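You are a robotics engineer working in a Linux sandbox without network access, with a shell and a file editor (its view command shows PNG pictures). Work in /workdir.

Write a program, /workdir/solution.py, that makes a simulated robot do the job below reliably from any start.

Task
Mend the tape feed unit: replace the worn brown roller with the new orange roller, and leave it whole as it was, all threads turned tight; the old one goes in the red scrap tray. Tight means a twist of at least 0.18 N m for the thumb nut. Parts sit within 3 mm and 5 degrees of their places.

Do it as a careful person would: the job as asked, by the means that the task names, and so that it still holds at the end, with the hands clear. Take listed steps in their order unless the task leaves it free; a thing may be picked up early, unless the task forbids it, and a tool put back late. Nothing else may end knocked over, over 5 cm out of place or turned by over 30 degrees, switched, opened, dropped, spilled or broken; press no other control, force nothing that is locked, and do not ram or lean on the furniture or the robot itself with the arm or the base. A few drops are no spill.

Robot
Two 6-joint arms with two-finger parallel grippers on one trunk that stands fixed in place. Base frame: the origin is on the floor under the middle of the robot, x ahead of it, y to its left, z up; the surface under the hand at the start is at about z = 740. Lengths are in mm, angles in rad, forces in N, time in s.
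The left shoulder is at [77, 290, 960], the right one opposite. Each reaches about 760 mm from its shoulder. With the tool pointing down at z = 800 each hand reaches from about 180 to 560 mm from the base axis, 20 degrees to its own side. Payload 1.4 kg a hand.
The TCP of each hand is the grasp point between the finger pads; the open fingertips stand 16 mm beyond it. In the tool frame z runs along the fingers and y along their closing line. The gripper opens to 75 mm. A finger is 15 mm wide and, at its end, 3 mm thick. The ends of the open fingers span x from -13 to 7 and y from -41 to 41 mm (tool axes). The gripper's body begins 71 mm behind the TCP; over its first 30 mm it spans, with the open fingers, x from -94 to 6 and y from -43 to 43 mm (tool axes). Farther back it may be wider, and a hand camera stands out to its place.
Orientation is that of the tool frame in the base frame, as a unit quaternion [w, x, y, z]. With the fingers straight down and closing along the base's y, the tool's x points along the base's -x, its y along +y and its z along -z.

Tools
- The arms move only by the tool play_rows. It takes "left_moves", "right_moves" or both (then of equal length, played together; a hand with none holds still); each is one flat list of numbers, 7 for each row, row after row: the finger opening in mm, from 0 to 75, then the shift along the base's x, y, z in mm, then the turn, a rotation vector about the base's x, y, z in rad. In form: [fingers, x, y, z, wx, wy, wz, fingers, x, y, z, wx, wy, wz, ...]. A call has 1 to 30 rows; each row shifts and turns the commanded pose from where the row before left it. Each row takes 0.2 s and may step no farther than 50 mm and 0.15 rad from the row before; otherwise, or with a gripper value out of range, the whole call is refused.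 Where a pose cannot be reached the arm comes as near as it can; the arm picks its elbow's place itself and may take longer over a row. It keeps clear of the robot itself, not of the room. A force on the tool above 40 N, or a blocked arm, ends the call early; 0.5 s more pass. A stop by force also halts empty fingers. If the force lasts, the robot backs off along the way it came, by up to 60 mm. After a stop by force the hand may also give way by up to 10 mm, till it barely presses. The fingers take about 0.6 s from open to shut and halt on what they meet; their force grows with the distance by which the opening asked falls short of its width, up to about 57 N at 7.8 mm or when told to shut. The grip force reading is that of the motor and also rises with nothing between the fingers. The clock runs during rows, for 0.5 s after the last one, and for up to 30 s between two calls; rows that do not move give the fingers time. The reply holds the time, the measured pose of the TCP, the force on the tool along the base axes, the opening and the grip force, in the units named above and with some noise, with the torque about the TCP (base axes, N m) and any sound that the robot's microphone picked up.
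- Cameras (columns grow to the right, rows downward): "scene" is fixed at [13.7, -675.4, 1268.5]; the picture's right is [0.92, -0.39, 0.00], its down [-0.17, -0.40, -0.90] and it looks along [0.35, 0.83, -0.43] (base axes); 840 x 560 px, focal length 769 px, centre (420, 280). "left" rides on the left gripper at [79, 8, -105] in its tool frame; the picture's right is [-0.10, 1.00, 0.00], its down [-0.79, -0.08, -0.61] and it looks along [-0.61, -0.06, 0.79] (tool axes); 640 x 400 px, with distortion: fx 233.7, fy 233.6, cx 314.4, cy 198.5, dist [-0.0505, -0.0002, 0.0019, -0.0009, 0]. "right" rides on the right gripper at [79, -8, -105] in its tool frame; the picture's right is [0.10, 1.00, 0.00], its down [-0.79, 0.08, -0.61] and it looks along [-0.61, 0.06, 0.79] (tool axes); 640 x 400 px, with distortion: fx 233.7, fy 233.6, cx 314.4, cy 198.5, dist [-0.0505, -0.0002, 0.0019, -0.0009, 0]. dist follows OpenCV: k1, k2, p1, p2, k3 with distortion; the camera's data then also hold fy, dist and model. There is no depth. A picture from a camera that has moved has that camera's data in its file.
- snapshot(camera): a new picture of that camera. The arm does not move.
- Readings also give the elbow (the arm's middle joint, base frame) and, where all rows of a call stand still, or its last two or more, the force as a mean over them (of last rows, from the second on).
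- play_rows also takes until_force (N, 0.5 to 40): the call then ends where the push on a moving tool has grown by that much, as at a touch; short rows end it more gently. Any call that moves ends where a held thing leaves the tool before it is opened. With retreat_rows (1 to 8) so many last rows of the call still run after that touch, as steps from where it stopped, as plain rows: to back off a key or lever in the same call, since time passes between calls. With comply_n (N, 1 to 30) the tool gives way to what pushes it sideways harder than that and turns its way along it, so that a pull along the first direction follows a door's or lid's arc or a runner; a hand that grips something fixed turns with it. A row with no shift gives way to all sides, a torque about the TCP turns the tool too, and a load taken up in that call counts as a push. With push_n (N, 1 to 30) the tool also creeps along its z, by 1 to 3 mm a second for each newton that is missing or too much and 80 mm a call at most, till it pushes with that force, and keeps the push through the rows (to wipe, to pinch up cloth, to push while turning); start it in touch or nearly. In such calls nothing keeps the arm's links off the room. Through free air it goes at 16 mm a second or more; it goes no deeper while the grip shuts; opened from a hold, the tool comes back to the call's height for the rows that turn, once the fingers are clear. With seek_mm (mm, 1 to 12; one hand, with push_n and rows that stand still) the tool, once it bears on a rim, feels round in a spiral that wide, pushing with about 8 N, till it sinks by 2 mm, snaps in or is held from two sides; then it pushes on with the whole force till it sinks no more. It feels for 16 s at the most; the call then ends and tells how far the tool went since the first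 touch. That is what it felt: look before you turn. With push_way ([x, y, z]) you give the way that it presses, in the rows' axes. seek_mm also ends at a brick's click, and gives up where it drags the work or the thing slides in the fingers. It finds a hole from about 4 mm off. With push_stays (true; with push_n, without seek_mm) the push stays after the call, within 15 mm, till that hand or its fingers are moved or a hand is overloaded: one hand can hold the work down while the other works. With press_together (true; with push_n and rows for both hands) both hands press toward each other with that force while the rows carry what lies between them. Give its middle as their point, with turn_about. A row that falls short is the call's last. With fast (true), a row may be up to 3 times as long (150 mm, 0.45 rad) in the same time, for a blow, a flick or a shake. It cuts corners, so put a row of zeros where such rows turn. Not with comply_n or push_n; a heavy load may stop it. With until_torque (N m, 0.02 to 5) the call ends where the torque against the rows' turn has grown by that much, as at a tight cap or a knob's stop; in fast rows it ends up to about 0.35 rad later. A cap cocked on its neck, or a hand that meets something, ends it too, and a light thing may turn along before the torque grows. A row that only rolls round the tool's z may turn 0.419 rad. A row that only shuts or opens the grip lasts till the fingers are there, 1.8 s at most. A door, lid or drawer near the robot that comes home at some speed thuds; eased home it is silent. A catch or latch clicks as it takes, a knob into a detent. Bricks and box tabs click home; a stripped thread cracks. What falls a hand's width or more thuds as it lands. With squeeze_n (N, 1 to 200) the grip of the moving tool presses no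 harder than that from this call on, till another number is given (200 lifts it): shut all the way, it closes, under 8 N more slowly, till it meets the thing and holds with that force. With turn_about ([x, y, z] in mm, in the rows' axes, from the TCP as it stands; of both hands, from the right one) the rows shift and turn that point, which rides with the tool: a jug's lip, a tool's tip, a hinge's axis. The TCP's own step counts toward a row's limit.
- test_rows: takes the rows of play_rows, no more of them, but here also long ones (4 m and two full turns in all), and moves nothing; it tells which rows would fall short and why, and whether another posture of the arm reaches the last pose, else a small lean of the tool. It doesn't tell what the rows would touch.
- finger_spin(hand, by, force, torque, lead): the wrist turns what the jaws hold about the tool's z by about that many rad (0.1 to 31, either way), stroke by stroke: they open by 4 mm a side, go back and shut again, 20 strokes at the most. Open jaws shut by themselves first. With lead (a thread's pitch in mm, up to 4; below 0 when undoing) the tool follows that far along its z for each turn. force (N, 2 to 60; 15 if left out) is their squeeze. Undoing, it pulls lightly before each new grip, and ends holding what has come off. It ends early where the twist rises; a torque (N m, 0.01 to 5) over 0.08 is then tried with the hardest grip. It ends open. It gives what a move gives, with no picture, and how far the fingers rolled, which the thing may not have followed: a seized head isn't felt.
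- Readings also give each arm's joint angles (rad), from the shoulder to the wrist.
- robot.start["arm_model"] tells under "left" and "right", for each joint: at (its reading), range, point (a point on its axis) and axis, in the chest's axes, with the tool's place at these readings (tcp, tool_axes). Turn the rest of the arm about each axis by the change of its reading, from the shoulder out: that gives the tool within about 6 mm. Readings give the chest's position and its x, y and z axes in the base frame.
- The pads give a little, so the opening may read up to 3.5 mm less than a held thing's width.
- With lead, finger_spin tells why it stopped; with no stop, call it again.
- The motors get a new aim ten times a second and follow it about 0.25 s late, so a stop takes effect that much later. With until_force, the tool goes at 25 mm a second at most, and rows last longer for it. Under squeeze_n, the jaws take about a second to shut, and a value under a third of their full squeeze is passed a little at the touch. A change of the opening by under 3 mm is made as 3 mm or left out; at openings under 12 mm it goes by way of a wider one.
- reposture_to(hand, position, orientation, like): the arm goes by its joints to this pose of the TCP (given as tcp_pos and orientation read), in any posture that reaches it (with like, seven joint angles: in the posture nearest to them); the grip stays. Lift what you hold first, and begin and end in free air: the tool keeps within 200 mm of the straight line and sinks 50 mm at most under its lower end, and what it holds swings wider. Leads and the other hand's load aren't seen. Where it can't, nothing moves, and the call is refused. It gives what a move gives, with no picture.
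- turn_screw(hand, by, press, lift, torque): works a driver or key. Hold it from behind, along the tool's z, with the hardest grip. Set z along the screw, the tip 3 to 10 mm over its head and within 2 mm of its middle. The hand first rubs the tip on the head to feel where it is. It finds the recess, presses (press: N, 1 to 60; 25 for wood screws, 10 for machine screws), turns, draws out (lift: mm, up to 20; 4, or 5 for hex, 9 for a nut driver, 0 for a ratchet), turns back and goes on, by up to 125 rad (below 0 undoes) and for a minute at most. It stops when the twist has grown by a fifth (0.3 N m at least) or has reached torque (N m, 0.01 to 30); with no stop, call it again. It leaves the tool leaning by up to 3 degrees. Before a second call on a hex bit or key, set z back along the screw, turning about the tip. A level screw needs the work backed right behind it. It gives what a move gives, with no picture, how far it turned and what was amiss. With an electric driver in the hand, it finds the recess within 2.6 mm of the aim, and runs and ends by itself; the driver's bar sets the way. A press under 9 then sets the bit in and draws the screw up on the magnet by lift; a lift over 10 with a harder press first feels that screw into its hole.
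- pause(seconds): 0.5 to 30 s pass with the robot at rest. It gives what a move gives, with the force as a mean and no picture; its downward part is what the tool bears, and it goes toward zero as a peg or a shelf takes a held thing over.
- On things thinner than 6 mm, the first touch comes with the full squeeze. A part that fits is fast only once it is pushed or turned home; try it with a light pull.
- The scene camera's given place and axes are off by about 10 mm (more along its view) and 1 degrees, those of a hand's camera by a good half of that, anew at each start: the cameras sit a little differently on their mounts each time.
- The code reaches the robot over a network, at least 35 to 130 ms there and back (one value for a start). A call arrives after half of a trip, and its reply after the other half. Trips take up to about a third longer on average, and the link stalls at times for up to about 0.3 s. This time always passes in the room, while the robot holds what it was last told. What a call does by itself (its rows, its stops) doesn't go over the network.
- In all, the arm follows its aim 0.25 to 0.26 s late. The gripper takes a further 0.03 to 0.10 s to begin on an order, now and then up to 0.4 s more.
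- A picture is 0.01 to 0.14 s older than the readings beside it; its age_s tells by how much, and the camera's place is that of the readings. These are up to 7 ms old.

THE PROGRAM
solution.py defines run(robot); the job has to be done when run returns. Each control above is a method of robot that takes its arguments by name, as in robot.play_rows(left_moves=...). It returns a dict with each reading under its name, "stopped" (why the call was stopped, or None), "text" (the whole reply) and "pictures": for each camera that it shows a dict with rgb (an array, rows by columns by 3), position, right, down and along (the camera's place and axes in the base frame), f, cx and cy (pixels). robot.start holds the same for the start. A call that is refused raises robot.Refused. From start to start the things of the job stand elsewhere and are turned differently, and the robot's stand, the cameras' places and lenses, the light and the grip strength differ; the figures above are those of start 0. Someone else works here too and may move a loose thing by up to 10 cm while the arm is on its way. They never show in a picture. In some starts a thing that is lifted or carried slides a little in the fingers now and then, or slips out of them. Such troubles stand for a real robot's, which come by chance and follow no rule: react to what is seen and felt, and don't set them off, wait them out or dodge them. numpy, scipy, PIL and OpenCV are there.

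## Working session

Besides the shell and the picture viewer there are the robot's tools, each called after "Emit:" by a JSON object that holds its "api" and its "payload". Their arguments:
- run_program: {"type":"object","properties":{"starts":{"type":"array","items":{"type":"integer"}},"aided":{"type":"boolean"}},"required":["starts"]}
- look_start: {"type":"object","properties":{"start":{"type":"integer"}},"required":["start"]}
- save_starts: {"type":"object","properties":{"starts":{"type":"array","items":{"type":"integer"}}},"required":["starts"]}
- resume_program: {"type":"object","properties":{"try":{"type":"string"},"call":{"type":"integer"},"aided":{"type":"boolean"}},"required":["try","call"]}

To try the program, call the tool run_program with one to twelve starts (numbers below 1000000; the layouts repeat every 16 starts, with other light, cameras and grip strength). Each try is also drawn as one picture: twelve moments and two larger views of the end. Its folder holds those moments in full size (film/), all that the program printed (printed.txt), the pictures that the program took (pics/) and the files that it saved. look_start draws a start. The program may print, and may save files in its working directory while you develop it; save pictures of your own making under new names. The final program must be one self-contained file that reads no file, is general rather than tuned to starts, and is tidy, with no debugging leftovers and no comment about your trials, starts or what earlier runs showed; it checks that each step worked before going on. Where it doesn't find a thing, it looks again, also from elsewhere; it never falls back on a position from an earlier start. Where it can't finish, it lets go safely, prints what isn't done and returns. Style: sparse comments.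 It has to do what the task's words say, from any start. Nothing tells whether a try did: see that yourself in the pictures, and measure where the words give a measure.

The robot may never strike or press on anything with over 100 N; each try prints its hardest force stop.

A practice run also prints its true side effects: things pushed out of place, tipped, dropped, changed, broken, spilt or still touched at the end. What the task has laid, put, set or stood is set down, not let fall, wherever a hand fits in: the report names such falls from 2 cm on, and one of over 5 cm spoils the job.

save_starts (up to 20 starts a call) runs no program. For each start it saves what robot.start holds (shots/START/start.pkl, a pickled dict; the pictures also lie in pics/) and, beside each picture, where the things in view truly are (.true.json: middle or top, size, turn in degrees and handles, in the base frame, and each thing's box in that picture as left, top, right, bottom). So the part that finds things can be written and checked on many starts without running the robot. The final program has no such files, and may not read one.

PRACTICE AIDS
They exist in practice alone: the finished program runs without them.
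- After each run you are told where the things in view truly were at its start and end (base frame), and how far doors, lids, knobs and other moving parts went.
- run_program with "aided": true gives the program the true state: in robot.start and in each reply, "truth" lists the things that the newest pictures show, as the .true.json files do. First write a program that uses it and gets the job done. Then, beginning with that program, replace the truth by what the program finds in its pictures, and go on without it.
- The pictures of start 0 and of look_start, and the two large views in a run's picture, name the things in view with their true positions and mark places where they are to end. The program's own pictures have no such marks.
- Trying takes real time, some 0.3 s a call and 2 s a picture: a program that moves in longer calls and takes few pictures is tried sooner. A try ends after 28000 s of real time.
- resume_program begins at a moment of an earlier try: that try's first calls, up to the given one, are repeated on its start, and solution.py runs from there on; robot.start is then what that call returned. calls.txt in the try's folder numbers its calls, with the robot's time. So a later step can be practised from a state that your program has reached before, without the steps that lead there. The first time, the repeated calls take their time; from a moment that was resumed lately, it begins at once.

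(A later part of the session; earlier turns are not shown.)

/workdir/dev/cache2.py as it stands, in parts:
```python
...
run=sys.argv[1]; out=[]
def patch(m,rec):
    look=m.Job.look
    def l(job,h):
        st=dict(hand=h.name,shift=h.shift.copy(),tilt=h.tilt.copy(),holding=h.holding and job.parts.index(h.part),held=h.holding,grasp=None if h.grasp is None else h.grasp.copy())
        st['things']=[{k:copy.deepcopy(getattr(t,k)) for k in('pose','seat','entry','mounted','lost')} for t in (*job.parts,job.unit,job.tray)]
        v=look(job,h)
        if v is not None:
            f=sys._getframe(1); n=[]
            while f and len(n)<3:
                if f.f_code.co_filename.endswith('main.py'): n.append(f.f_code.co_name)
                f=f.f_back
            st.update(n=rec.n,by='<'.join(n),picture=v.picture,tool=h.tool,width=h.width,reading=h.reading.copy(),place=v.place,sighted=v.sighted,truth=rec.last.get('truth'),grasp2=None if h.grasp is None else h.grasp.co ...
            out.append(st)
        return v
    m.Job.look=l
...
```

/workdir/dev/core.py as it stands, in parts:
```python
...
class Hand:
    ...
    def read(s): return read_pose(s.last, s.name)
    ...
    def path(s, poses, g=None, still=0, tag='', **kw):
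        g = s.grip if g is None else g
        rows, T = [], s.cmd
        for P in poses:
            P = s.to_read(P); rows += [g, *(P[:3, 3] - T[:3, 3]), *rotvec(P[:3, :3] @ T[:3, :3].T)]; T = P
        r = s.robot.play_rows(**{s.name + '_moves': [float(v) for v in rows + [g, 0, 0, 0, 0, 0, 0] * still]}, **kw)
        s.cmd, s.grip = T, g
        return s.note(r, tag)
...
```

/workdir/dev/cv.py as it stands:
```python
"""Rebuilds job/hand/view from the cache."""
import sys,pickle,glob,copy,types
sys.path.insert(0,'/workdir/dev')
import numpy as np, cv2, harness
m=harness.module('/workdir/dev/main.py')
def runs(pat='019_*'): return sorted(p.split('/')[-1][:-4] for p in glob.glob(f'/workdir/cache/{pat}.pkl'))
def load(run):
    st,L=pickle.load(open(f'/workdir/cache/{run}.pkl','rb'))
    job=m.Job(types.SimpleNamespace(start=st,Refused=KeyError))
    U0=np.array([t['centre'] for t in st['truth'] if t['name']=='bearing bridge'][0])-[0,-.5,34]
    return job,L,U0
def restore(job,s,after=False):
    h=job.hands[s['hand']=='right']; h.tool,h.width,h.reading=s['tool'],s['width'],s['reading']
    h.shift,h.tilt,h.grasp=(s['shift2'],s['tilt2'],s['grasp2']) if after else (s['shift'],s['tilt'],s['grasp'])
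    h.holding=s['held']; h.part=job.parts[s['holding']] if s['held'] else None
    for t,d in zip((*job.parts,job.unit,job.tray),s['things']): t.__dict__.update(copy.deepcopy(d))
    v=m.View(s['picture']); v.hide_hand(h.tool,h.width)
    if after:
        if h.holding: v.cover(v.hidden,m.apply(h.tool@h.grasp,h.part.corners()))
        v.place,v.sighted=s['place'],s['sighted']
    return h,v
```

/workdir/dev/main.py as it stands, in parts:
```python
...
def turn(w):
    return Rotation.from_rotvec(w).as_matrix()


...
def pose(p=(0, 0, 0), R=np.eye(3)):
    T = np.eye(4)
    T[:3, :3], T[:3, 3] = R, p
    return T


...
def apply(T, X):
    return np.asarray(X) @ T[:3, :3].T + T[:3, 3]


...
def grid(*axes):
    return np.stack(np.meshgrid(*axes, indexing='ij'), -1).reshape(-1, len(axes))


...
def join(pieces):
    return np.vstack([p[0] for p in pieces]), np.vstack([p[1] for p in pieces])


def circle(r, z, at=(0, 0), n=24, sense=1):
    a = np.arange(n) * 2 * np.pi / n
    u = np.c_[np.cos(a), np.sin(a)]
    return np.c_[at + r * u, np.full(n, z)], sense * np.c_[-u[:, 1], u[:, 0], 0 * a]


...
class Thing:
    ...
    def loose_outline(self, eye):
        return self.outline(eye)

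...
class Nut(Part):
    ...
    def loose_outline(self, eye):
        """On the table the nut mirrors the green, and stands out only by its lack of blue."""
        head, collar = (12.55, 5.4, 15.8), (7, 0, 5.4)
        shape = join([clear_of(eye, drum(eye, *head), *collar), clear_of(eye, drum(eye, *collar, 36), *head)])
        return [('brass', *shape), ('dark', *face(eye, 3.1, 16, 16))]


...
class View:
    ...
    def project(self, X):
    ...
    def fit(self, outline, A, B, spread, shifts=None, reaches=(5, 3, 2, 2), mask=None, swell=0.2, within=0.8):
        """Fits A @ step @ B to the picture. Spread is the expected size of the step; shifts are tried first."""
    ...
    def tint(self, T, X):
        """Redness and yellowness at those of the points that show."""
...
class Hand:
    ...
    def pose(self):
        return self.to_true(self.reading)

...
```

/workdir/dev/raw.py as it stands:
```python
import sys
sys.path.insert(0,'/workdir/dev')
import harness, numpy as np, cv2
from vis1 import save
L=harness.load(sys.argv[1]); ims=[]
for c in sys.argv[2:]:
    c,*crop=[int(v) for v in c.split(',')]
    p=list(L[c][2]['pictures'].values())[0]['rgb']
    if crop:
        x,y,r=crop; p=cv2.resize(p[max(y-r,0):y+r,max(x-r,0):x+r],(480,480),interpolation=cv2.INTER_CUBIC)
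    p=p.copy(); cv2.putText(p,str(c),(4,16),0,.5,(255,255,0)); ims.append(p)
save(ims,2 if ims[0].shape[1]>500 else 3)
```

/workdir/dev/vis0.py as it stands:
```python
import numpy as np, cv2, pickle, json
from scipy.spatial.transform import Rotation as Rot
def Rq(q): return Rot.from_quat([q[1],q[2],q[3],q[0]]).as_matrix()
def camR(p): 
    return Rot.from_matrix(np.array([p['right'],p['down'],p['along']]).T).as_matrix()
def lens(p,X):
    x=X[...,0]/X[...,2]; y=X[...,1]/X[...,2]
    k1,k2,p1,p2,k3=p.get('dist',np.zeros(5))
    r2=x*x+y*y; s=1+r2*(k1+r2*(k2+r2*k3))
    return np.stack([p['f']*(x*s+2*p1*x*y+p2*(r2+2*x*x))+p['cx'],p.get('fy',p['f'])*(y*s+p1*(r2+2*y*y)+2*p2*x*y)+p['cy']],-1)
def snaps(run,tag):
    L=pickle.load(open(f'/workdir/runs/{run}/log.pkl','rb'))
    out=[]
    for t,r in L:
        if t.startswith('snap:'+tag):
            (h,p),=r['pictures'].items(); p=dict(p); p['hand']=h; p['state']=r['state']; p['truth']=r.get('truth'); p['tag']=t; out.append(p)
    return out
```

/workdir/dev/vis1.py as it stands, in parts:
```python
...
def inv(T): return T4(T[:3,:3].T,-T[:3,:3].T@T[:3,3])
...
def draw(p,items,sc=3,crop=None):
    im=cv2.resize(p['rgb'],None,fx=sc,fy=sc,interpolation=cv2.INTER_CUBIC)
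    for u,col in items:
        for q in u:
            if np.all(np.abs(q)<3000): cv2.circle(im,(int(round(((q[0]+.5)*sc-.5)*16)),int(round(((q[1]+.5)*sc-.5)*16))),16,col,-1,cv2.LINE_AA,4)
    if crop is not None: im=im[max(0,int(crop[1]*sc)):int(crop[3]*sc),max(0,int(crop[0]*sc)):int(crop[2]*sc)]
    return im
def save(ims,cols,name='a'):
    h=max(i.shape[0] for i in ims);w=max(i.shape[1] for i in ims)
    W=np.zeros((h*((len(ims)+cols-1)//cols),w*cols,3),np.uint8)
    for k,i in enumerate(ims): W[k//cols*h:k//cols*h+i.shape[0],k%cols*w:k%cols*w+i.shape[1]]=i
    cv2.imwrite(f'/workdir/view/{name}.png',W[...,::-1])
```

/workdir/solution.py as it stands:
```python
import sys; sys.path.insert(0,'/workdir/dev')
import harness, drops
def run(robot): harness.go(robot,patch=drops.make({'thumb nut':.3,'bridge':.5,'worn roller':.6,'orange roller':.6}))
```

```bash
cd /workdir; for s in 65 69 74 71; do echo == $s; python3 - $s <<'E'
import sys
L=open(f'/workdir/runs/023_start{sys.argv[1]}/details.txt').read().split('\n')
for i,l in enumerate(L):
    if 'slipped' in l and not any('FORCED' in x for x in L[i-4:i]) or 'N on the tool' in l or 'force of' in l:
        print('\n'.join(x[:200] for x in L[i-5:i+1])); print()
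E
done
```

```text
== 65
#233 362.1 l move<reach_in pad [467.5   7.1 846.1] yaw -90 F [ 8.3 -5.6  0.6] tq 0.04 g 41.3  
#234 look look_at_unit<reach_in<pick unit 0.99(0.98)/0.49 sighted True shift [ 3.6 -2.3 -1.1] [-0.3  1.4  1.6]
#235 363.7 l move<reach_in pad [468.1   6.5 829.9] yaw -90 F [ 0.  -0.2  1.4] tq 0.03 g 41.3  
#236 365.1 l shut<pick pad [467.3   6.  828.4] yaw -90 F [ 1.7 -0.6  1.6] tq 0.07 g 25.3  
#237 366.9 l pull<pick pad [461.5   7.2 839.1] yaw -90 F [-0.4 -0.9  0.9] tq 0.01 g 7.5 stopped in row 3 (left hand): the held thing left the tool; the commanded pose is now the measured one 
Trying again: the bridge slipped out of the fingers.

== 69
     spot worn roller True [13] roll 0.95(0.94)/0.76 roll 0.64(0.63)/0.59 roll 0.64(0.62)/0.57 [ 89.8 204.4 -39.4] err [-1.2 -3.1  0.6] tilt 0/0
#149 244.4 l move<close_in pad [457.5 116.  761.1] yaw -75 F [0.7 0.3 3.1] tq -0.01 g 46.0  
#150 245.6 l move<close_in pad [456.8 116.4 752. ] yaw -75 F [-5.1  2.3  2. ] tq -0.04 g 46.0  
#151 247.0 l shut<pick pad [457.3 116.3 751.2] yaw -75 F [ 1.5 -0.3 -0.1] tq -0.01 g 30.9  
#152 249.0 l move<pick pad [456.5 113.9 862.7] yaw -75 F [-2.9  2.1 -1.8] tq 0.02 g 16.1 stopped in row 6 (left hand): the held thing left the tool; the commanded pose is now the measured one  heard: 
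Trying again: the worn roller slipped out of the fingers.

== 74
#178 276.8 r move<close_in pad [234.7 -85.5 756.2] yaw 90 F [ 0.  -1.   1.7] tq 0.05 g 40.8  
#179 278.2 r move<close_in pad [233.6 -86.8 747.8] yaw 90 F [-0.1 -0.9 10.8] tq 0.08 g 40.8  
#180 279.4 r shut<pick pad [231.6 -87.5 747.4] yaw 90 F [-2.7 -2.1 11.1] tq -0.03 g 25.8  
#181 281.4 r move<pick pad [230.9 -87.9 863. ] yaw 90 F [-2.  -2.2 -2.4] tq -0.07 g 25.8  
#182 282.6 r move<travel pad [281.2 -63.7 863.4] yaw 90 F [-2.1 -0.3  0.6] tq -0.01 g 3.0 stopped in row 2 (right hand): the held thing left the tool; the commanded pose is now the measured one  heard
Trying again: the bridge slipped out of the fingers.

== 71
#34 71.5 r pull<comes_free pad [415.3 -46.9 838.7] yaw 145 F [ -9.5  -6.1 -22.4] tq -0.03 g 24.8  
#35 75.1 r shut<unscrew pad [417.  -47.8 836.6] yaw -75 F [-1.3 -2.   0.9] tq 0.03 g 24.5  
#36 77.7 r unscrew<take_off pad [416.  -46.1 843.4] yaw 144 F [-7.1 -5.  -0.6] tq -0.06 g 24.5  
#37 79.0 r pull<comes_free pad [415.6 -46.  854.4] yaw 145 F [ 1.  -0.1 -2. ] tq -0.01 g 0.0 stopped in row 3 (right hand): the held thing left the tool; the commanded pose is now the measured one 
#38 79.8 r move<unscrew pad [415.5 -45.8 862.8] yaw 145 F [-0.3  0.6 -2.4] tq -0.03 g 0.0  
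Trying again: the thumb nut slipped out of the fingers.
```

```bash
cd /workdir; for s in 65 68 69 74; do echo == $s; grep -A14 "FORCED DROP of bridge" runs/023_start$s/details.txt | tail -15 | grep -E "look|spot|lift" | cut -c1-200; done; grep -A12 "^#237" runs/023_start65/details.txt | grep -E "look|spot|lift" | cut -c1-200;  grep -A42 "^#248" runs/023_start68/details.txt | grep -E "look" | cut -c1-60
```

```text
== 65
#224 look find<recover unit 1.00(1.00)/0.52 sighted True shift [ 2.3 -2.3 -0. ] [-0.5  1.   1.6]
     lift None brid 0.25(0.21)/1.00 
     spot bridge False [43] brid 0.43(0.40)/1.00 brid 0.43(0.36)/1.00 brid 0.40(0.36)/0.54  
#226 look find<recover unit 0.97(0.96)/0.96 sighted True shift [ 0.3 -0.7 -1.8] [-1.   0.9  1.5]
     lift None brid 0.42(0.15)/1.00 
     spot bridge False [53] brid 0.93(0.90)/0.10 brid 0.93(0.88)/0.10 brid 0.87(0.85)/0.11  
#228 look find<recover unit 1.00(0.99)/0.59 sighted True shift [ 0.9 -2.9 -0.2] [-0.7  1.   1.4]
== 68
#252 look find<recover unit 0.73(0.66)/0.54 unit 0.70(0.68)/0.55 sighted True shift [-1.1  1.7 -1. ] [ 0.2 -2.  -2.8]
     lift None brid 0.15(0.05)/0.81 
     spot bridge False [47] brid 0.56(0.44)/0.92 brid 0.43(0.40)/1.00 brid 0.46(0.39)/1.00  
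#254 look find<recover unit 0.78(0.70)/1.00 unit 0.77(0.76)/1.00 sighted True shift [-4.1 -6.8  1.2] [ 2.1 -1.9 -2.3]
     lift None brid 0.41(0.37)/1.00 
     spot bridge False [46] brid 0.57(0.52)/0.75 brid 0.54(0.50)/0.88 brid 0.55(0.48)/0.89  
#256 look find<recover unit 0.75(0.75)/0.60 unit 0.75(0.75)/0.60 sighted True shift [-3.9 -7.9 -0.2] [ 2.  -2.3 -2.2]
== 69
#226 look find<recover unit 0.87(0.86)/0.78 unit 0.87(0.86)/0.78 sighted True shift [-2.5  2.3 -4.1] [-0.7  1.3  3.3]
     lift None brid 0.20(0.14)/0.91 
     spot bridge True brid 1.00(0.96)/0.79 [-78.6  36.7 -41.8] err [ 0.4 -0.8 -1.8] tilt 0/0
== 74
#201 look find<recover unit 0.96(0.94)/0.51 sighted True shift [ 2.4 -5.4 -0.9] [-2.   0.3 -0.9]
     lift None brid 0.10(0.07)/0.95 
     spot bridge True brid 1.00(0.96)/0.73 [-74.2   1.8 -40. ] err [-0.2  0.3 -0. ] tilt 0/0
#240 look find<recover unit 0.64(0.63)/0.53 unit 0.64(0.63)/0.53 sighted False shift [ 3.6 -2.3 -1.1] [-0.3  1.4  1.6]
     spot bridge False [42] brid 1.00(0.83)/0.27 brid 1.00(0.81)/0.26 brid 1.00(0.80)/0.26  
#242 look find<recover unit 0.75(0.73)/0.99 unit 0.75(0.75)/0.99 sighted True shift [-0.9 -1.3 -0.9] [-1.   0.7  1.5]
     lift None brid 0.31(0.24)/1.00 
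     spot bridge False [47] brid 0.57(0.49)/0.96 brid 0.51(0.44)/1.00 brid 0.52(0.44)/0.96  
#244 look find<recover unit 0.71(0.69)/0.60 unit 0.71(0.70)/0.60 sighted False shift [-0.9 -1.3 -0.9] [-1.   0.7  1.5]
     spot bridge False [42] brid 0.69(0.42)/1.00 brid 0.38(0.35)/0.77 brid 0.38(0.34)/1.00  
#252 look find<recover unit 0.73(0.66)/0.54 unit 0.70(0.68)/
#254 look find<recover unit 0.78(0.70)/1.00 unit 0.77(0.76)/
#256 look find<recover unit 0.75(0.75)/0.60 unit 0.75(0.75)/
#258 look find<recover unit 0.79(0.75)/0.99 unit 0.78(0.78)/
#260 look find<recover unit 0.80(0.78)/0.99 unit 0.80(0.79)/
#262 look find<recover unit 0.84(0.83)/0.97 unit 0.84(0.83)/
#264 look find<recover  sighted False shift [-0.2 -9.   1.5]
#266 look find<recover  sighted False shift [-0.2 -9.   1.5]
#268 look find<recover unit 0.73(0.67)/0.93 unit 0.72(0.71)/
#270 look find<recover  sighted False shift [-2.  -3.3 -5.1]
#272 look find<recover unit 0.75(0.72)/0.67 unit 0.75(0.74)/
```

```bash
cd /workdir; for s in 65 68 69 74 67 66; do python3 dev/cache2.py 023_start$s & [ $(jobs -r | wc -l) -ge 2 ] && wait -n; done; wait; python3 dev/raw.py 023_start65 224,320,130,130 226,320,100,100 228,320,130,130 240,320,130,130 242,320,100,100 244,320,130,130 >/dev/null; cp view/a.png view/b.png; python3 dev/raw.py 023_start68 252,320,130,130 254,320,100,100 256,320,130,130 >/dev/null; python3 -c "
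from PIL import Image
a,b=Image.open('/workdir/view/b.png'),Image.open('/workdir/view/a.png'); print(a.size,b.size)
c=Image.new('RGB',(a.width,a.height+b.height)); c.paste(a,(0,0)); c.paste(b,(0,a.height)); c.save('/workdir/view/a.png')"
```

```text
023_start65 44 220
023_start69 42 232
023_start74 35 206
023_start67 23 137
023_start66 30 169
023_start68 80 296
(1440, 960) (1440, 480)
```

View /workdir/view/a.png

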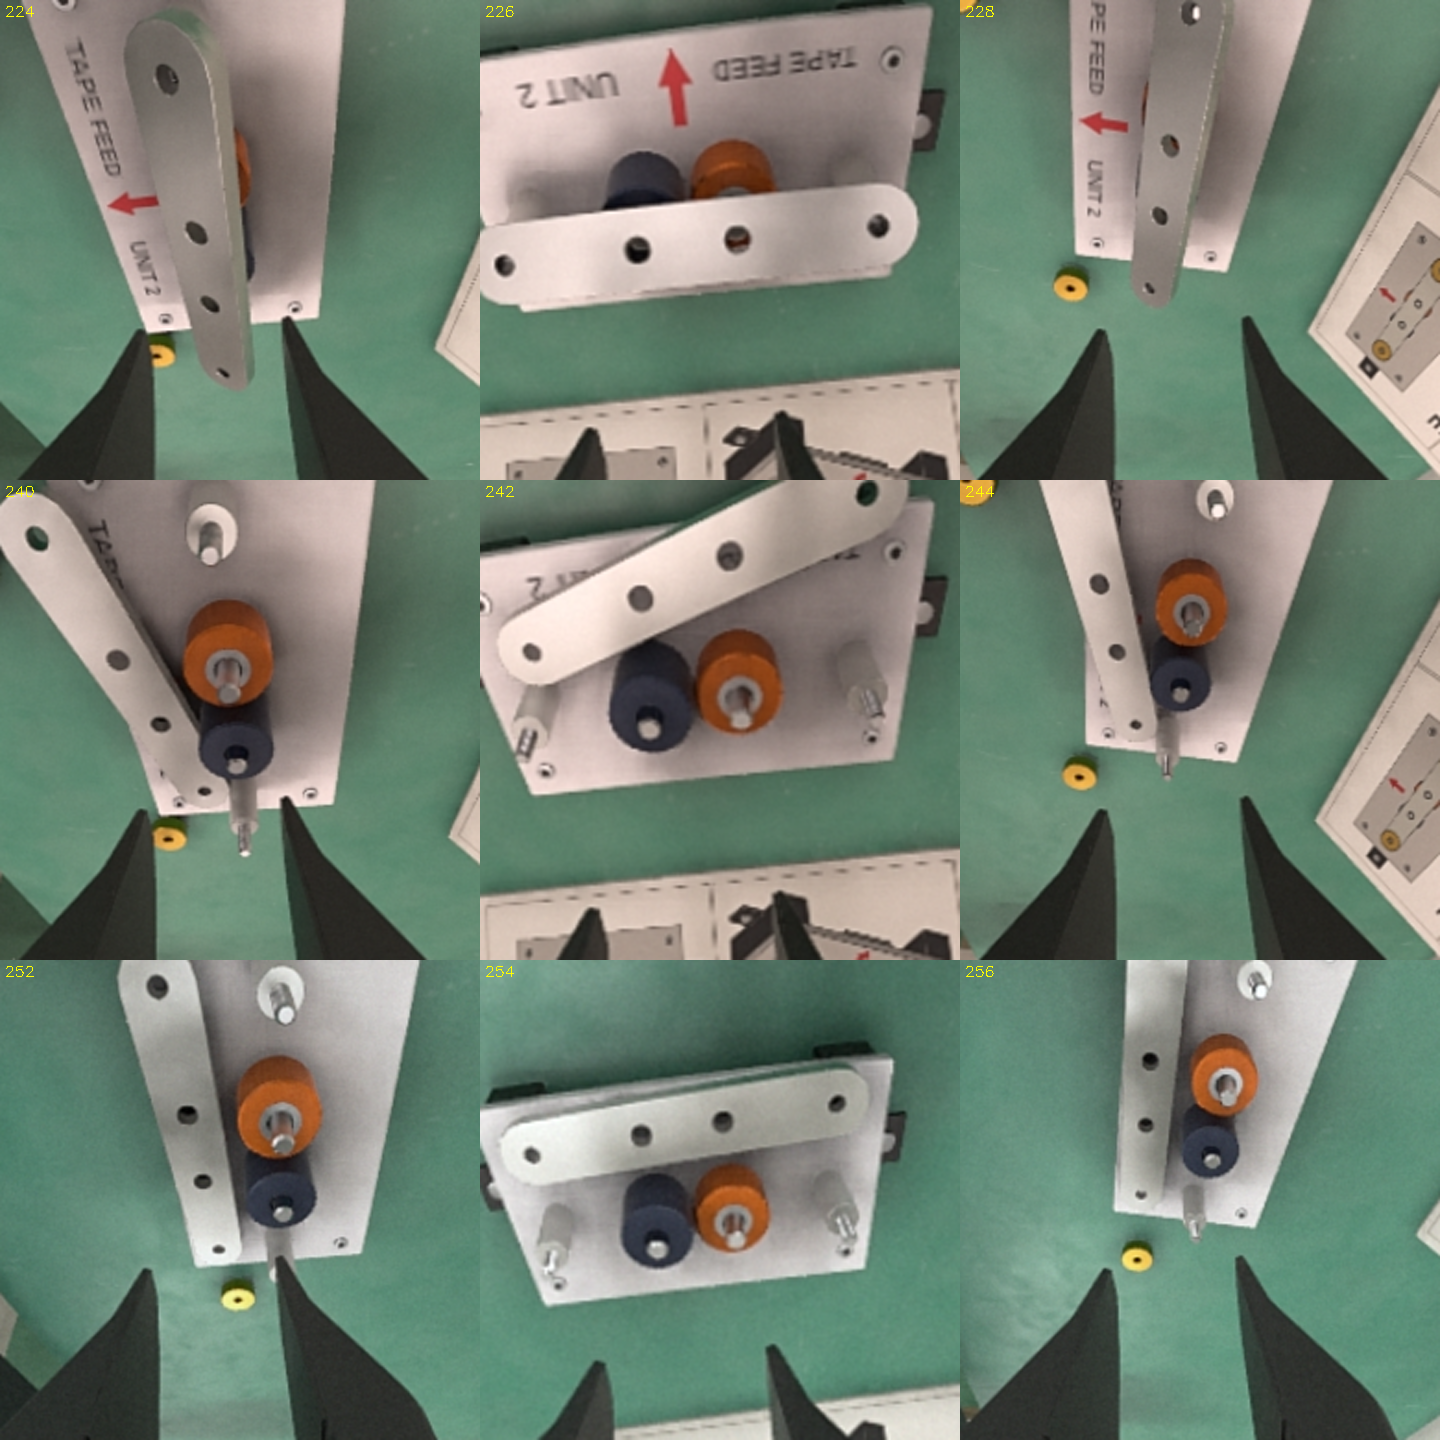

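```bash
cd /workdir; sed -i 's/^def patch(m,rec):/import os,re\ndef patch(m,rec):\n    src=open(f"\/workdir\/runs\/{run}\/solution.py").read(); k=re.search(r"patch=(drops.*)\\)\\s*$",src)\n    if k:\n        import drops; eval(k.group(1))(m,rec)/' dev/cache2.py; head -12 dev/cache2.py; for s in 64 65 66 67 68 69 70 71 72 73 74 76; do python3 dev/cache2.py 023_start$s & [ $(jobs -r | wc -l) -ge 2 ] && wait -n; done; wait; grep -A22 "#165" runs/023_start67/details.txt | grep -E "look|spot|travel" | tail -9| cut -c1-200; echo; grep -B5 -A0 -E "bridge does not|nut does not" runs/023_start66/details.txt | cut -c1-220
```

```text
"""cache2.py RUN: stores, for each look, the picture and the state before it"""
import sys,io,contextlib,pickle,copy
sys.path.insert(0,'/workdir/dev')
import numpy as np, harness
run=sys.argv[1]; out=[]
import os,re
def patch(m,rec):
    src=open(f"/workdir/runs/{run}/solution.py").read(); k=re.search(r"patch=(drops.*)\)\s*$",src)
    if k:
        import drops; eval(k.group(1))(m,rec)
    look=m.Job.look
    def l(job,h):
023_start64 58 335
023_start66 131 583
023_start65 70 280
023_start67 40 196
023_start69 42 233
023_start70 69 377
023_start71 67 356
023_start72 26 85
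023_start68 80 296
023_start73 73 389
023_start74 35 207
023_start76 86 423
#173 291.1 r move<travel pad [439.4 -39.2 784. ] yaw -0 F [-1.4  0.6  2.7] tq -0.01 g 45.8  
#174 look close_in<pick<fetch unit 0.00(0.00)/0.00 unit 0.00(0.00)/0.00 sighted False shift [ 4.5 -2.2 -0.7] [-0.8  1.1  0. ]
     spot orange roller False [7] roll 1.00(1.00)/0.42 roll 1.00(0.99)/0.43 roll 0.00(0.00)/0.00  
#176 294.0 r move<travel pad [439.6 -39.2 864.9] yaw 0 F [ 5.5  3.1 -1.4] tq -0.03 g 45.8  
#177 look find<close_in<pick unit 1.00(0.99)/0.33 sighted False shift [ 4.5 -2.2 -0.7] [-0.8  1.1  0. ]
     spot orange roller True roll 1.00(1.00)/0.66 [ 69.2  47.8 -36. ] err [-0.8  1.3  4. ] tilt 0/180
#178 295.3 r move<travel pad [438.2 -40.6 787.1] yaw -0 F [0.6 0.2 2. ] tq 0.0 g 45.8  
#179 look close_in<pick<fetch unit 0.00(0.00)/0.00 unit 0.00(0.00)/0.00 sighted False shift [ 4.5 -2.2 -0.7] [-0.8  1.1  0. ]
     spot orange roller False [7] roll 1.00(1.00)/0.42 roll 1.00(0.99)/0.42 roll 0.00(0.00)/0.00  

#232 look find<close_in<pick  sighted False shift [-9.1  4.3 -0.4] [2.5 0.3 1.7]
     spot bridge True brid 1.00(0.96)/0.94 [-58.4 199.6 -41.9] err [ 3.6  4.1 -1.9] tilt 0/0
#233 349.9 l move<travel pad [299.7 271.5 775.3] yaw -90 F [-1.1 -0.9  3.8] tq 0.07 g 40.9  
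#234 look close_in<pick<fetch  sighted False shift [-9.1  4.3 -0.4] [2.5 0.3 1.7]
     spot bridge False [37] brid 1.00(0.96)/1.00 brid 1.00(0.96)/1.00 brid 1.00(0.92)/1.00  
Trying again: the bridge does not show from close by.
--
#237 look find<close_in<pick  sighted False shift [-9.1  4.3 -0.4] [2.5 0.3 1.7]
     spot bridge True brid 1.00(0.96)/1.00 [-58.4 198.3 -42.5] err [ 3.6  2.8 -2.5] tilt 0/0
#238 355.3 l move<travel pad [299.2 264.3 773.8] yaw -90 F [0.2 0.5 2.3] tq -0.03 g 40.9  
#239 look close_in<pick<fetch  sighted False shift [-9.1  4.3 -0.4] [2.5 0.3 1.7]
     spot bridge False [37] brid 1.00(0.96)/1.00 brid 1.00(0.96)/1.00 brid 1.00(0.92)/1.00  
Trying again: the bridge does not show from close by.
--
#244 look find<close_in<pick  sighted False shift [-9.1  4.3 -0.4] [2.5 0.3 1.7]
     spot bridge True brid 1.00(0.96)/1.00 [-57.7 204.5 -40.7] err [ 4.3  9.  -0.7] tilt 0/0
#245 368.3 l move<travel pad [299.7 270.5 775. ] yaw -91 F [0.5 0.3 3.1] tq -0.01 g 40.9  
#246 look close_in<pick<fetch  sighted False shift [-9.1  4.3 -0.4] [2.5 0.3 1.7]
     spot bridge False [37] brid 1.00(0.96)/1.00 brid 1.00(0.95)/1.00 brid 1.00(0.92)/1.00  
Trying again: the bridge does not show from close by.
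--
#275 402.6 l release<put_on pad [358.4  67.5 817.9] yaw -90 F [-1.6  1.6  1.8] tq -0.03 g 40.6  
#276 403.8 l move<put_on pad [359.2  65.8 841.9] yaw -90 F [ 0.7  0.4 -3.7] tq -0.03 g 40.6  
#277 404.6 l move<put_on pad [360.6  65.3 864.9] yaw -90 F [-0.6  1.  -1.6] tq 0.06 g 40.6  
#278 look put_on unit 1.00(0.99)/0.56 sighted True shift [-8.8  4.8 -0.7] [2.3 0.5 1.7]
     lift None brid 0.72(0.68)/1.00 
Trying again: the bridge does not sit in its place.
--
#412 568.2 r sink<screw_on pad [355.4   8.4 834.5] yaw 160 F [3.6 4.2 9.4] tq -0.05 g 24.4  
#413 569.0 r sink<screw_on pad [355.1   8.5 834.8] yaw 160 F [-3.4 -3.8  2.8] tq 0.0 g 24.4  
#414 571.6 r screw_on pad [358.5   7.6 828.5] yaw -60 F [ 4.   3.5 -0.3] tq 0.04 g 24.4  
#415 572.8 r pull<comes_free pad [358.4   7.2 839.1] yaw -60 F [-2.2 -2.1 -2.7] tq 0.02 g 24.4  
#416 573.8 r move<offers pad [359.4   9.1 861.5] yaw -60 F [ 0.   0.4 -3. ] tq 0.03 g 24.4  
Trying again: the thumb nut does not go on.
```

```bash
cd /workdir; n=$(grep -n "does not go on" runs/023_start66/details.txt | head -1 | cut -d: -f1); sed -n "$((n-108)),$((n-62))p" runs/023_start66/details.txt | cut -c1-250 | sed 's/look_at_unit<//; s/sighted True//'; echo ...; sed -n "$((n)),$((n+200))p" runs/023_start66/details.txt | grep -E "spot|screw_on pad|comes_free|Done|shut<pick" | cut -c1-150 | head -20
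```

```text
#309 445.6 r sink<screw_on pad [357.9   7.8 835. ] yaw 160 F [ 0.7 -1.1  2.1] tq 0.05 g 24.4  
#310 446.3 r sink<screw_on pad [359.2   6.1 829.3] yaw 160 F [ 5.3  5.3 -0.9] tq -0.03 g 24.4  
#311 448.9 r screw_on pad [359.    7.5 827. ] yaw -60 F [-4.5 -4.9  4.7] tq 0.08 g 24.4  
#312 450.3 r pull<comes_free pad [358.4   7.3 836.1] yaw -60 F [-0.4 -0.7 -2.8] tq 0.04 g 24.4  
#313 451.3 r move<offers pad [361.4   7.8 861. ] yaw -60 F [ 0.5  1.  -3.3] tq -0.02 g 24.4  
#314 457.9 r move<travel pad [357.9   8.2 865.8] yaw 159 F [0.7 1.5 0.2] tq -0.05 g 24.4  
#315 look offers<screw_on nut 0.65(0.65)/0.62 nut 0.51(-0.01)/0.68 unit 0.98(0.97)/0.98  shift [ 5.3 -3.3 -4.3] [-3.7  3.8  0.3] grasp [ 0. -0. -0.] [17.5  0.  65.3] load [ -0.3 -59.1  73.3] 1.9 err [ 0.7  0.3 -2.7] tilt 1/17
#316 460.1 r move<line_up pad [358.8   6.1 844.6] yaw 160 F [-0.1  0.1  1.1] tq -0.06 g 24.4  
#317 look line_up<offers nut 0.66(0.64)/0.64 nut 0.61(0.05)/0.69 unit 0.96(0.96)/1.00  shift [ 4.1 -3.8 -4.1] [-3.6  3.6  0.3] grasp [ 0. -0. -0.] [17.5  0.  65.3] load [  0.5 -62.8  52.5] 2.0 err [ 0.4 -0.3 -2.5] tilt 0/179
#318 461.7 r move<line_up pad [359.6   6.7 843.3] yaw 160 F [-0.5 -0.8  0. ] tq -0.01 g 24.4  
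#319 look line_up<offers nut 0.68(0.66)/0.64 nut 0.56(0.13)/0.58 unit 0.97(0.97)/1.00  shift [ 4.  -3.5 -4. ] [-3.6  3.6  0.3] grasp [ 0. -0. -0.] [17.5  0.  65.3] load [  2.  -61.4  51.1] 2.5 err [ 1.   0.1 -2.9] tilt 0/179
#320 463.2 r move<line_up pad [357.3   5.5 842.1] yaw 160 F [ 3.   3.5 -0.3] tq 0.02 g 24.4  
#321 look line_up<offers nut 0.68(0.66)/0.64 nut 0.49(0.06)/0.68 unit 0.96(0.96)/1.00  shift [ 4.7 -4.3 -4.6] [-3.7  3.7  0.3] grasp [ 0. -0. -0.] [17.5  0.  65.3] load [  0.2 -64.   49. ] 2.6 err [ 1.2  0.5 -3. ] tilt 0/179
#322 465.0 r move<line_up pad [360.6   5.4 845.4] yaw 160 F [0.5 1.1 0.8] tq -0.02 g 24.4  
#323 look line_up<offers nut 0.68(0.66)/0.64 nut 0.63(0.07)/0.70 unit 0.97(0.97)/1.00  shift [ 3.8 -3.3 -4. ] [-3.7  3.6  0.4] grasp [ 0. -0. -0.] [17.5  0.  65.3] load [  2.3 -62.2  53.3] 2.6 err [ 0.3  0.3 -2.7] tilt 0/179
#324 466.4 r move<line_up pad [359.    5.8 843.1] yaw 160 F [1.1 1.6 1. ] tq 0.0 g 24.4  
#325 look line_up<offers nut 0.66(0.64)/0.64 nut 0.40(0.00)/0.69 unit 0.97(0.97)/1.00  shift [ 4.2 -3.7 -4.2] [-3.7  3.7  0.4] grasp [ 0. -0. -0.] [17.5  0.  65.3] load [  1.5 -63.1  50.5] 2.6 err [ 0.5  0.4 -2.5] tilt 0/179
#326 467.3 r sink<screw_on pad [359.3   5.8 840.1] yaw 160 F [0.5 0.2 1.3] tq -0.04 g 24.4  
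#327 468.1 r sink<screw_on pad [359.6   6.5 837.2] yaw 160 F [2.  2.4 0.5] tq 0.02 g 24.4  
#328 468.9 r sink<screw_on pad [358.8   6.1 834.5] yaw 160 F [-0.4  0.1  2.2] tq -0.01 g 24.4  
#329 469.7 r sink<screw_on pad [358.9   5.7 830.8] yaw 160 F [-3.3 -2.2  0.6] tq 0.01 g 24.4  
#330 470.5 r sink<screw_on pad [358.6   6.3 828. ] yaw 160 F [-0.2 -0.1  1.5] tq -0.01 g 24.4  
#331 473.1 r screw_on pad [358.7   7.9 827. ] yaw -59 F [2.7 3.8 9.5] tq 0.11 g 24.4  
#332 474.5 r pull<comes_free pad [357.8   8.3 836.9] yaw -60 F [ 5.2  5.5 -1. ] tq 0.08 g 24.4  
#333 475.5 r move<offers pad [358.8   8.7 861.4] yaw -60 F [ 0.7  0.5 -2.6] tq 0.03 g 24.4  
#334 482.1 r move<travel pad [357.6   9.8 864.8] yaw 160 F [-4.4 -4.5 -2.2] tq -0.06 g 24.4  
#335 look offers<screw_on nut 0.66(0.65)/0.64 nut 0.66(0.11)/0.69 unit 0.97(0.96)/0.98  shift [ 4.8 -2.8 -4.1] [-3.6  3.8  0.4] grasp [ 0. -0. -0.] [17.5  0.  65.3] load [  0.4 -57.8  72.6] 2.0 err [ 1.3  0.6 -2.4] tilt 0/179
#336 484.0 r move<line_up pad [354.9   7.8 843.8] yaw 160 F [ 0.2 -0.2  1.4] tq -0.02 g 24.4  
#337 look line_up<offers nut 0.65(0.64)/0.62 nut 0.66(0.10)/0.71 unit 0.97(0.97)/1.00  shift [ 3.9 -3.6 -4. ] [-3.7  3.6  0.4] grasp [ 0. -0. -0.] [17.5  0.  65.3] load [ -3.2 -61.5  51.4] 2.0 err [ 0.8 -0.1 -2.6] tilt 0/180
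#338 485.6 r move<line_up pad [357.    7.1 842. ] yaw 160 F [ 3.3  3.2 -0.3] tq -0.03 g 24.4  
#339 look line_up<offers nut 0.66(0.65)/0.64 nut 0.56(0.01)/0.70 unit 0.96(0.96)/1.00  shift [ 4.  -3.4 -4.3] [-3.8  3.6  0.3] grasp [ 0. -0. -0.] [17.5  0.  65.3] load [ -0.7 -61.4  49.2] 2.4 err [ 0.3  0.2 -2.8] tilt 0/179
#340 487.1 r move<line_up pad [356.1   6.6 843. ] yaw 160 F [ 4.3  4.7 -1.3] tq -0.01 g 24.4  
#341 look line_up<offers nut 0.66(0.65)/0.64 nut 0.57(0.05)/0.68 unit 0.96(0.96)/1.00  shift [ 4.5 -4.  -4.9] [-3.7  3.7  0.3] grasp [ 0. -0. -0.] [17.5  0.  65.3] load [ -1.5 -62.3  49.9] 2.3 err [ 0.5  0.2 -3.1] tilt 0/179
#342 488.7 r move<line_up pad [355.    5.8 843.6] yaw 160 F [ 5.6  4.3 -1.2] tq 0.0 g 24.4  
#343 look line_up<offers nut 0.64(0.63)/0.64 nut 0.54(0.00)/0.68 unit 0.96(0.96)/1.00  shift [ 4.4 -3.8 -4.7] [-3.8  3.7  0.3] grasp [ 0. -0. -0.] [17.5  0.  65.3] load [ -2.2 -62.8  51.1] 2.6 err [ 0.8  0.7 -2.9] tilt 0/180
#344 490.2 r move<line_up pad [357.3   6.2 844.5] yaw 160 F [2.7 2.7 0.2] tq -0.01 g 24.4  
#345 look line_up<offers nut 0.66(0.65)/0.64 nut 0.45(0.04)/0.67 unit 0.96(0.96)/1.00  shift [ 4.2 -3.8 -4.3] [-3.7  3.7  0.3] grasp [ 0. -0. -0.] [17.5  0.  65.3] load [ -0.8 -62.4  51.9] 2.5 err [ 0.2  0.1 -3.1] tilt 0/180
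#346 491.8 r move<line_up pad [356.6   8.6 844.7] yaw 160 F [0.2 0.1 0.5] tq -0.02 g 24.4  
#347 look line_up<offers nut 0.65(0.64)/0.62 nut 0.62(0.07)/0.71 unit 0.97(0.97)/1.00  shift [ 5.4 -4.7 -4. ] [-3.7  3.6  0.2] grasp [ 0. -0. -0.] [17.5  0.  65.3] load [  0.5 -60.8  52.5] 2.5 err [ 0.4  0.7 -2.5] tilt 0/180
#348 492.8 r sink<screw_on pad [358.    7.8 841.2] yaw 160 F [ 0.4 -0.3  1.2] tq 0.0 g 24.4  
#349 493.6 r sink<screw_on pad [357.5   7.8 838.3] yaw 160 F [ 1.2 -0.4  1.5] tq -0.01 g 24.4  
#350 494.4 r sink<screw_on pad [357.4   8.2 835.4] yaw 160 F [-4.9 -5.9  0.2] tq 0.05 g 24.4  
#351 495.2 r sink<screw_on pad [358.4   7.3 834.1] yaw 160 F [ 0.7 -0.1  2.9] tq -0.02 g 24.4  
#352 496.0 r sink<screw_on pad [358.5   7.  830.3] yaw 160 F [1.5 1.6 0.8] tq -0.01 g 24.4  
#353 498.6 r screw_on pad [358.9   7.5 827. ] yaw -60 F [-4.8 -5.4  4. ] tq 0.1 g 24.4  
#354 499.8 r pull<comes_free pad [358.9   6.8 836. ] yaw -60 F [ 1.1  0.3 -3.7] tq 0.07 g 24.4  
#355 500.8 r move<offers pad [360.2   9.3 861.8] yaw -60 F [-3.  -4.4 -2.7] tq -0.04 g 24.4  
...
     spot thumb nut True [26] nut 0.96(0.91)/1.00 nut 0.85(0.81)/1.00 nut 0.85(0.77)/1.00 [-106.1  -47.7  -25. ] 
     spot thumb nut True [26] nut 0.99(0.96)/1.00 nut 0.86(0.81)/1.00 nut 0.85(0.81)/1.00 [-106.1  -48.   -24.4] 
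     spot thumb nut True [26] nut 0.78(0.77)/1.00 nut 0.54(0.53)/1.00 nut 0.53(0.50)/1.00 [-104.   -40.7  -25.7] 
#437 598.1 r shut<pick pad [253.9  29.5 751.8] yaw 75 F [-0.8 -1.2  5. ] tq 0.01 g 24.1  
     spot thumb nut False [6] nut 0.00(0.00)/0.00 nut 0.00(0.00)/0.00 nut 0.00(0.00)/0.00  
     spot thumb nut True nut 0.99(0.97)/1.00 [-107.8  -77.6  -40.9] err [ 1.2 -0.1 -0.9] tilt 0/0
     spot thumb nut True nut 1.00(0.97)/1.00 [-110.2  -76.7  -40.7] err [-1.2  0.8 -0.7] tilt 0/0
     spot thumb nut True nut 0.99(0.99)/1.00 [-110.8  -77.   -40.7] err [-1.8  0.5 -0.7] tilt 0/0
#455 626.3 r shut<pick pad [245.8  -7.  752.1] yaw 90 F [-1.3 -3.5  0.6] tq -0.04 g 24.8  
#471 641.8 r sink<screw_on pad [360.4   4.  842.5] yaw 155 F [-0.7 -0.2  1.4] tq 0.0 g 24.8  
#472 642.6 r sink<screw_on pad [361.4   4.5 839.8] yaw 155 F [2.8 1.1 0.8] tq 0.01 g 24.8  
#473 643.4 r sink<screw_on pad [360.5   4.2 836.9] yaw 155 F [-6.4 -5.4  0.2] tq -0.06 g 24.8  
#474 644.2 r sink<screw_on pad [360.8   4.6 836.3] yaw 155 F [-1.7 -0.1  3.6] tq -0.03 g 24.8  
#475 645.0 r sink<screw_on pad [359.9   5.8 835.8] yaw 155 F [ 4.3  3.6 11.2] tq -0.02 g 24.8  
#476 645.8 r sink<screw_on pad [359.6   5.6 836.3] yaw 155 F [-6.  -5.   2.9] tq 0.0 g 24.8  
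#477 648.4 r screw_on pad [356.8   9.6 835.6] yaw -64 F [-0.5  0.4  9.4] tq 0.06 g 24.8  
#478 649.8 r pull<comes_free pad [356.8   9.6 839.2] yaw -65 F [ -6.6  -9.2 -18.9] tq 0.02 g 24.8  
#479 650.8 r release<screw_on pad [357.    9.5 845.2] yaw -65 F [ 0.8  1.2 -2.4] tq 0.06 g 39.6  
#480 651.6 r move<screw_on pad [357.8  11.2 867.8] yaw -65 F [ 0.9 -0.4 -2.6] tq 0.07 g 39.6  
#487 666.8 r run_down<screw_on pad [357.5   7.6 835.8] yaw -65 F [3.6 6.2 1.4] tq 0.05 g 24.8  
```

```bash
cd /workdir; grep -A12 "FORCED DROP of thumb" runs/023_start66/details.txt | grep -E "look|spot" | cut -c1-200; grep -A22 "Done: put the bridge" runs/023_start66/details.txt | grep -E "look|spot" | cut -c1-220; grep -h "spot thumb nut True" runs/02[023]*/details.txt | grep -o "tilt [0-9]*/[0-9]*" | sort | uniq -c
```

```text
#45 look find<recover unit 0.98(0.92)/0.99 sighted True shift [-7.9  5.4 -1.4] [ 1.8 -0.   1.9]
     spot thumb nut False [32] nut 0.92(0.87)/1.00 nut 0.93(0.84)/1.00 nut 0.84(0.82)/1.00  
#47 look find<recover unit 0.99(0.95)/1.00 sighted True shift [-11.5   5.1  -1.5] [ 1.6 -0.6  1.6]
     spot thumb nut False [7] nut 1.00(0.96)/1.00 nut 0.00(0.00)/0.00 nut 0.00(0.00)/0.00  
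#287 look find<close_in<pick unit 0.38(0.36)/0.80 unit 0.95(0.93)/0.73 sighted True shift [ 5.7 -2.8 -2.2] [-4.5  3.4  0.1]
     spot thumb nut True [26] nut 0.90(0.87)/1.00 nut 0.86(0.84)/1.00 nut 0.83(0.82)/1.00 [ -67.5 -122.8  -39.9] err [ 0.5 -0.3  0.1] tilt 0/180
#289 look close_in<pick<fetch unit 0.83(0.70)/0.69 unit 0.83(0.81)/0.68 sighted True shift [10.9 -1.5  1.5] [-5.7  5.1  1.5]
     spot thumb nut True [26] nut 0.77(0.76)/1.00 nut 0.82(0.73)/1.00 nut 0.72(0.72)/1.00 [ -66.6 -124.6  -39. ] err [ 1.4 -2.1  1. ] tilt 0/180
#295 look look_at_unit<offers<screw_on nut 0.65(0.65)/0.62 nut 0.68(0.12)/0.69 unit 0.97(0.84)/0.99 sighted True shift [ 4.8 -3.  -4.6] [-3.7  3.8  0.4] grasp [ 0. -0. -0.] [17.5  0.  65.3] load [ -2.9 -58.5  64.9] 0.7 e
#297 look look_at_unit<line_up<offers nut 0.66(0.65)/0.64 nut 0.50(-0.01)/0.69 unit 0.97(0.97)/1.00 sighted True shift [ 3.8 -3.1 -4.1] [-3.7  3.6  0.3] grasp [ 0. -0. -0.] [17.5  0.  65.3] load [ -1.4 -61.2  52.8] 2.0 e
#299 look look_at_unit<line_up<offers nut 0.66(0.65)/0.64 nut 0.61(0.18)/0.59 unit 0.97(0.97)/1.00 sighted True shift [ 3.7 -3.1 -3.9] [-3.7  3.6  0.4] grasp [ 0. -0. -0.] [17.5  0.  65.3] load [  0.7 -62.9  52.1] 2.3 er
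#301 look look_at_unit<line_up<offers nut 0.67(0.65)/0.65 nut 0.64(0.21)/0.59 unit 0.97(0.97)/1.00 sighted True shift [ 4.6 -4.2 -3.9] [-3.7  3.6  0.2] grasp [ 0. -0. -0.] [17.5  0.  65.3] load [  1.7 -62.1  50.4] 2.3 er
#303 look look_at_unit<line_up<offers nut 0.66(0.64)/0.64 nut 0.67(0.23)/0.61 unit 0.96(0.96)/1.00 sighted True shift [ 5.4 -5.2 -4.9] [-3.7  3.7  0.1] grasp [ 0. -0. -0.] [17.5  0.  65.3] load [ -0.8 -63.8  47.8] 2.6 er
    202 tilt 0/0
      5 tilt 0/180
      7 tilt 180/180
      1 tilt 45/0
      9 tilt 90/90
```

```bash
cd /workdir; grep -H -B1 "spot thumb nut True.*tilt 0/180" runs/02[023]*/details.txt | grep look | cut -c1-70; cat > dev/t33.py <<'E'
import sys; sys.path.insert(0,'/workdir/dev')
from cv import *
from vis1 import draw,save
np.set_printoptions(precision=2,suppress=True,linewidth=200)
ims=[]
for a in sys.argv[1:]:
    run,n=a.split(':'); n=int(n)
    job,L,U0=load(run); s=[s for s in L if s['n']==n][0]
    h,v=restore(job,s,True); nut=job.nuts[0]
    t=max([t for t in s['truth'] if t['name']=='thumb nut'],key=lambda t:t['tilt'])
    c=job.unit.pose@m.pose(np.array(t['centre'])-U0)
    fs=[]
    for B in (m.pose((0,0,-8)),m.pose((0,0,8),m.turn([0,np.pi,0]))):
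        near=np.arange(-9,9.1,1.5)
        f=v.fit(nut.loose_outline,m.inv(v.place)@c,B,[10,10,2,.02,.02,.3],m.grid(near,near,[0]),swell=.35,within=1); fs.append(f)
        print(a,t['tilt'],'%.2f %.2f'%(f.match,f.merit),v.tint(f.pose,m.circle(11,7)[0]),v.tint(f.pose,m.circle(9.5,14)[0]))
    x,y=v.project(m.apply(m.inv(v.place)@c,[0,0,0])); r=36; sc=6
    im=draw(v.picture,[(v.project(m.apply(f.pose,X)),c) for f,c in zip(fs,((0,255,255),(255,0,255))) for l,X,D in nut.loose_outline(m.inv(f.pose)[:3,3]) if len(X)],sc)
    ims.append(cv2.resize(im[int(max(y-r,0)*sc):int((y+r)*sc),int((x-r)*sc):int((x+r)*sc)],(480,480)))
save(ims,3)
E
python3 dev/t33.py 023_start66:45 023_start66:47 023_start66:287 023_start66:289 023_start66:295
```

```text
runs/023_start66/details.txt-#287 look find<close_in<pick unit 0.38(0.
runs/023_start66/details.txt-#289 look close_in<pick<fetch unit 0.83(0
023_start66:45 180 0.92 0.87 [0.44 0.53] [0.42 0.62]
023_start66:45 180 0.93 0.84 [0.41 0.57] [0.38 0.62]
023_start66:47 180 0.99 0.96 [0.43 0.56] [0.34 0.66]
023_start66:47 180 1.00 0.87 [0.36 0.59] [0.33 0.68]
023_start66:287 180 0.90 0.88 [0.19 0.64] [0.12 0.69]
023_start66:287 180 0.96 0.93 [0.11 0.66] [0.23 0.64]
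023_start66:289 180 0.77 0.75 [-0.01  0.68] [0.22 0.67]
023_start66:289 180 0.88 0.77 [0.2  0.66] [0.25 0.47]
023_start66:295 179 0.00 0.00 [nan nan] [nan nan]
023_start66:295 179 0.00 0.00 [nan nan] [nan nan]
```

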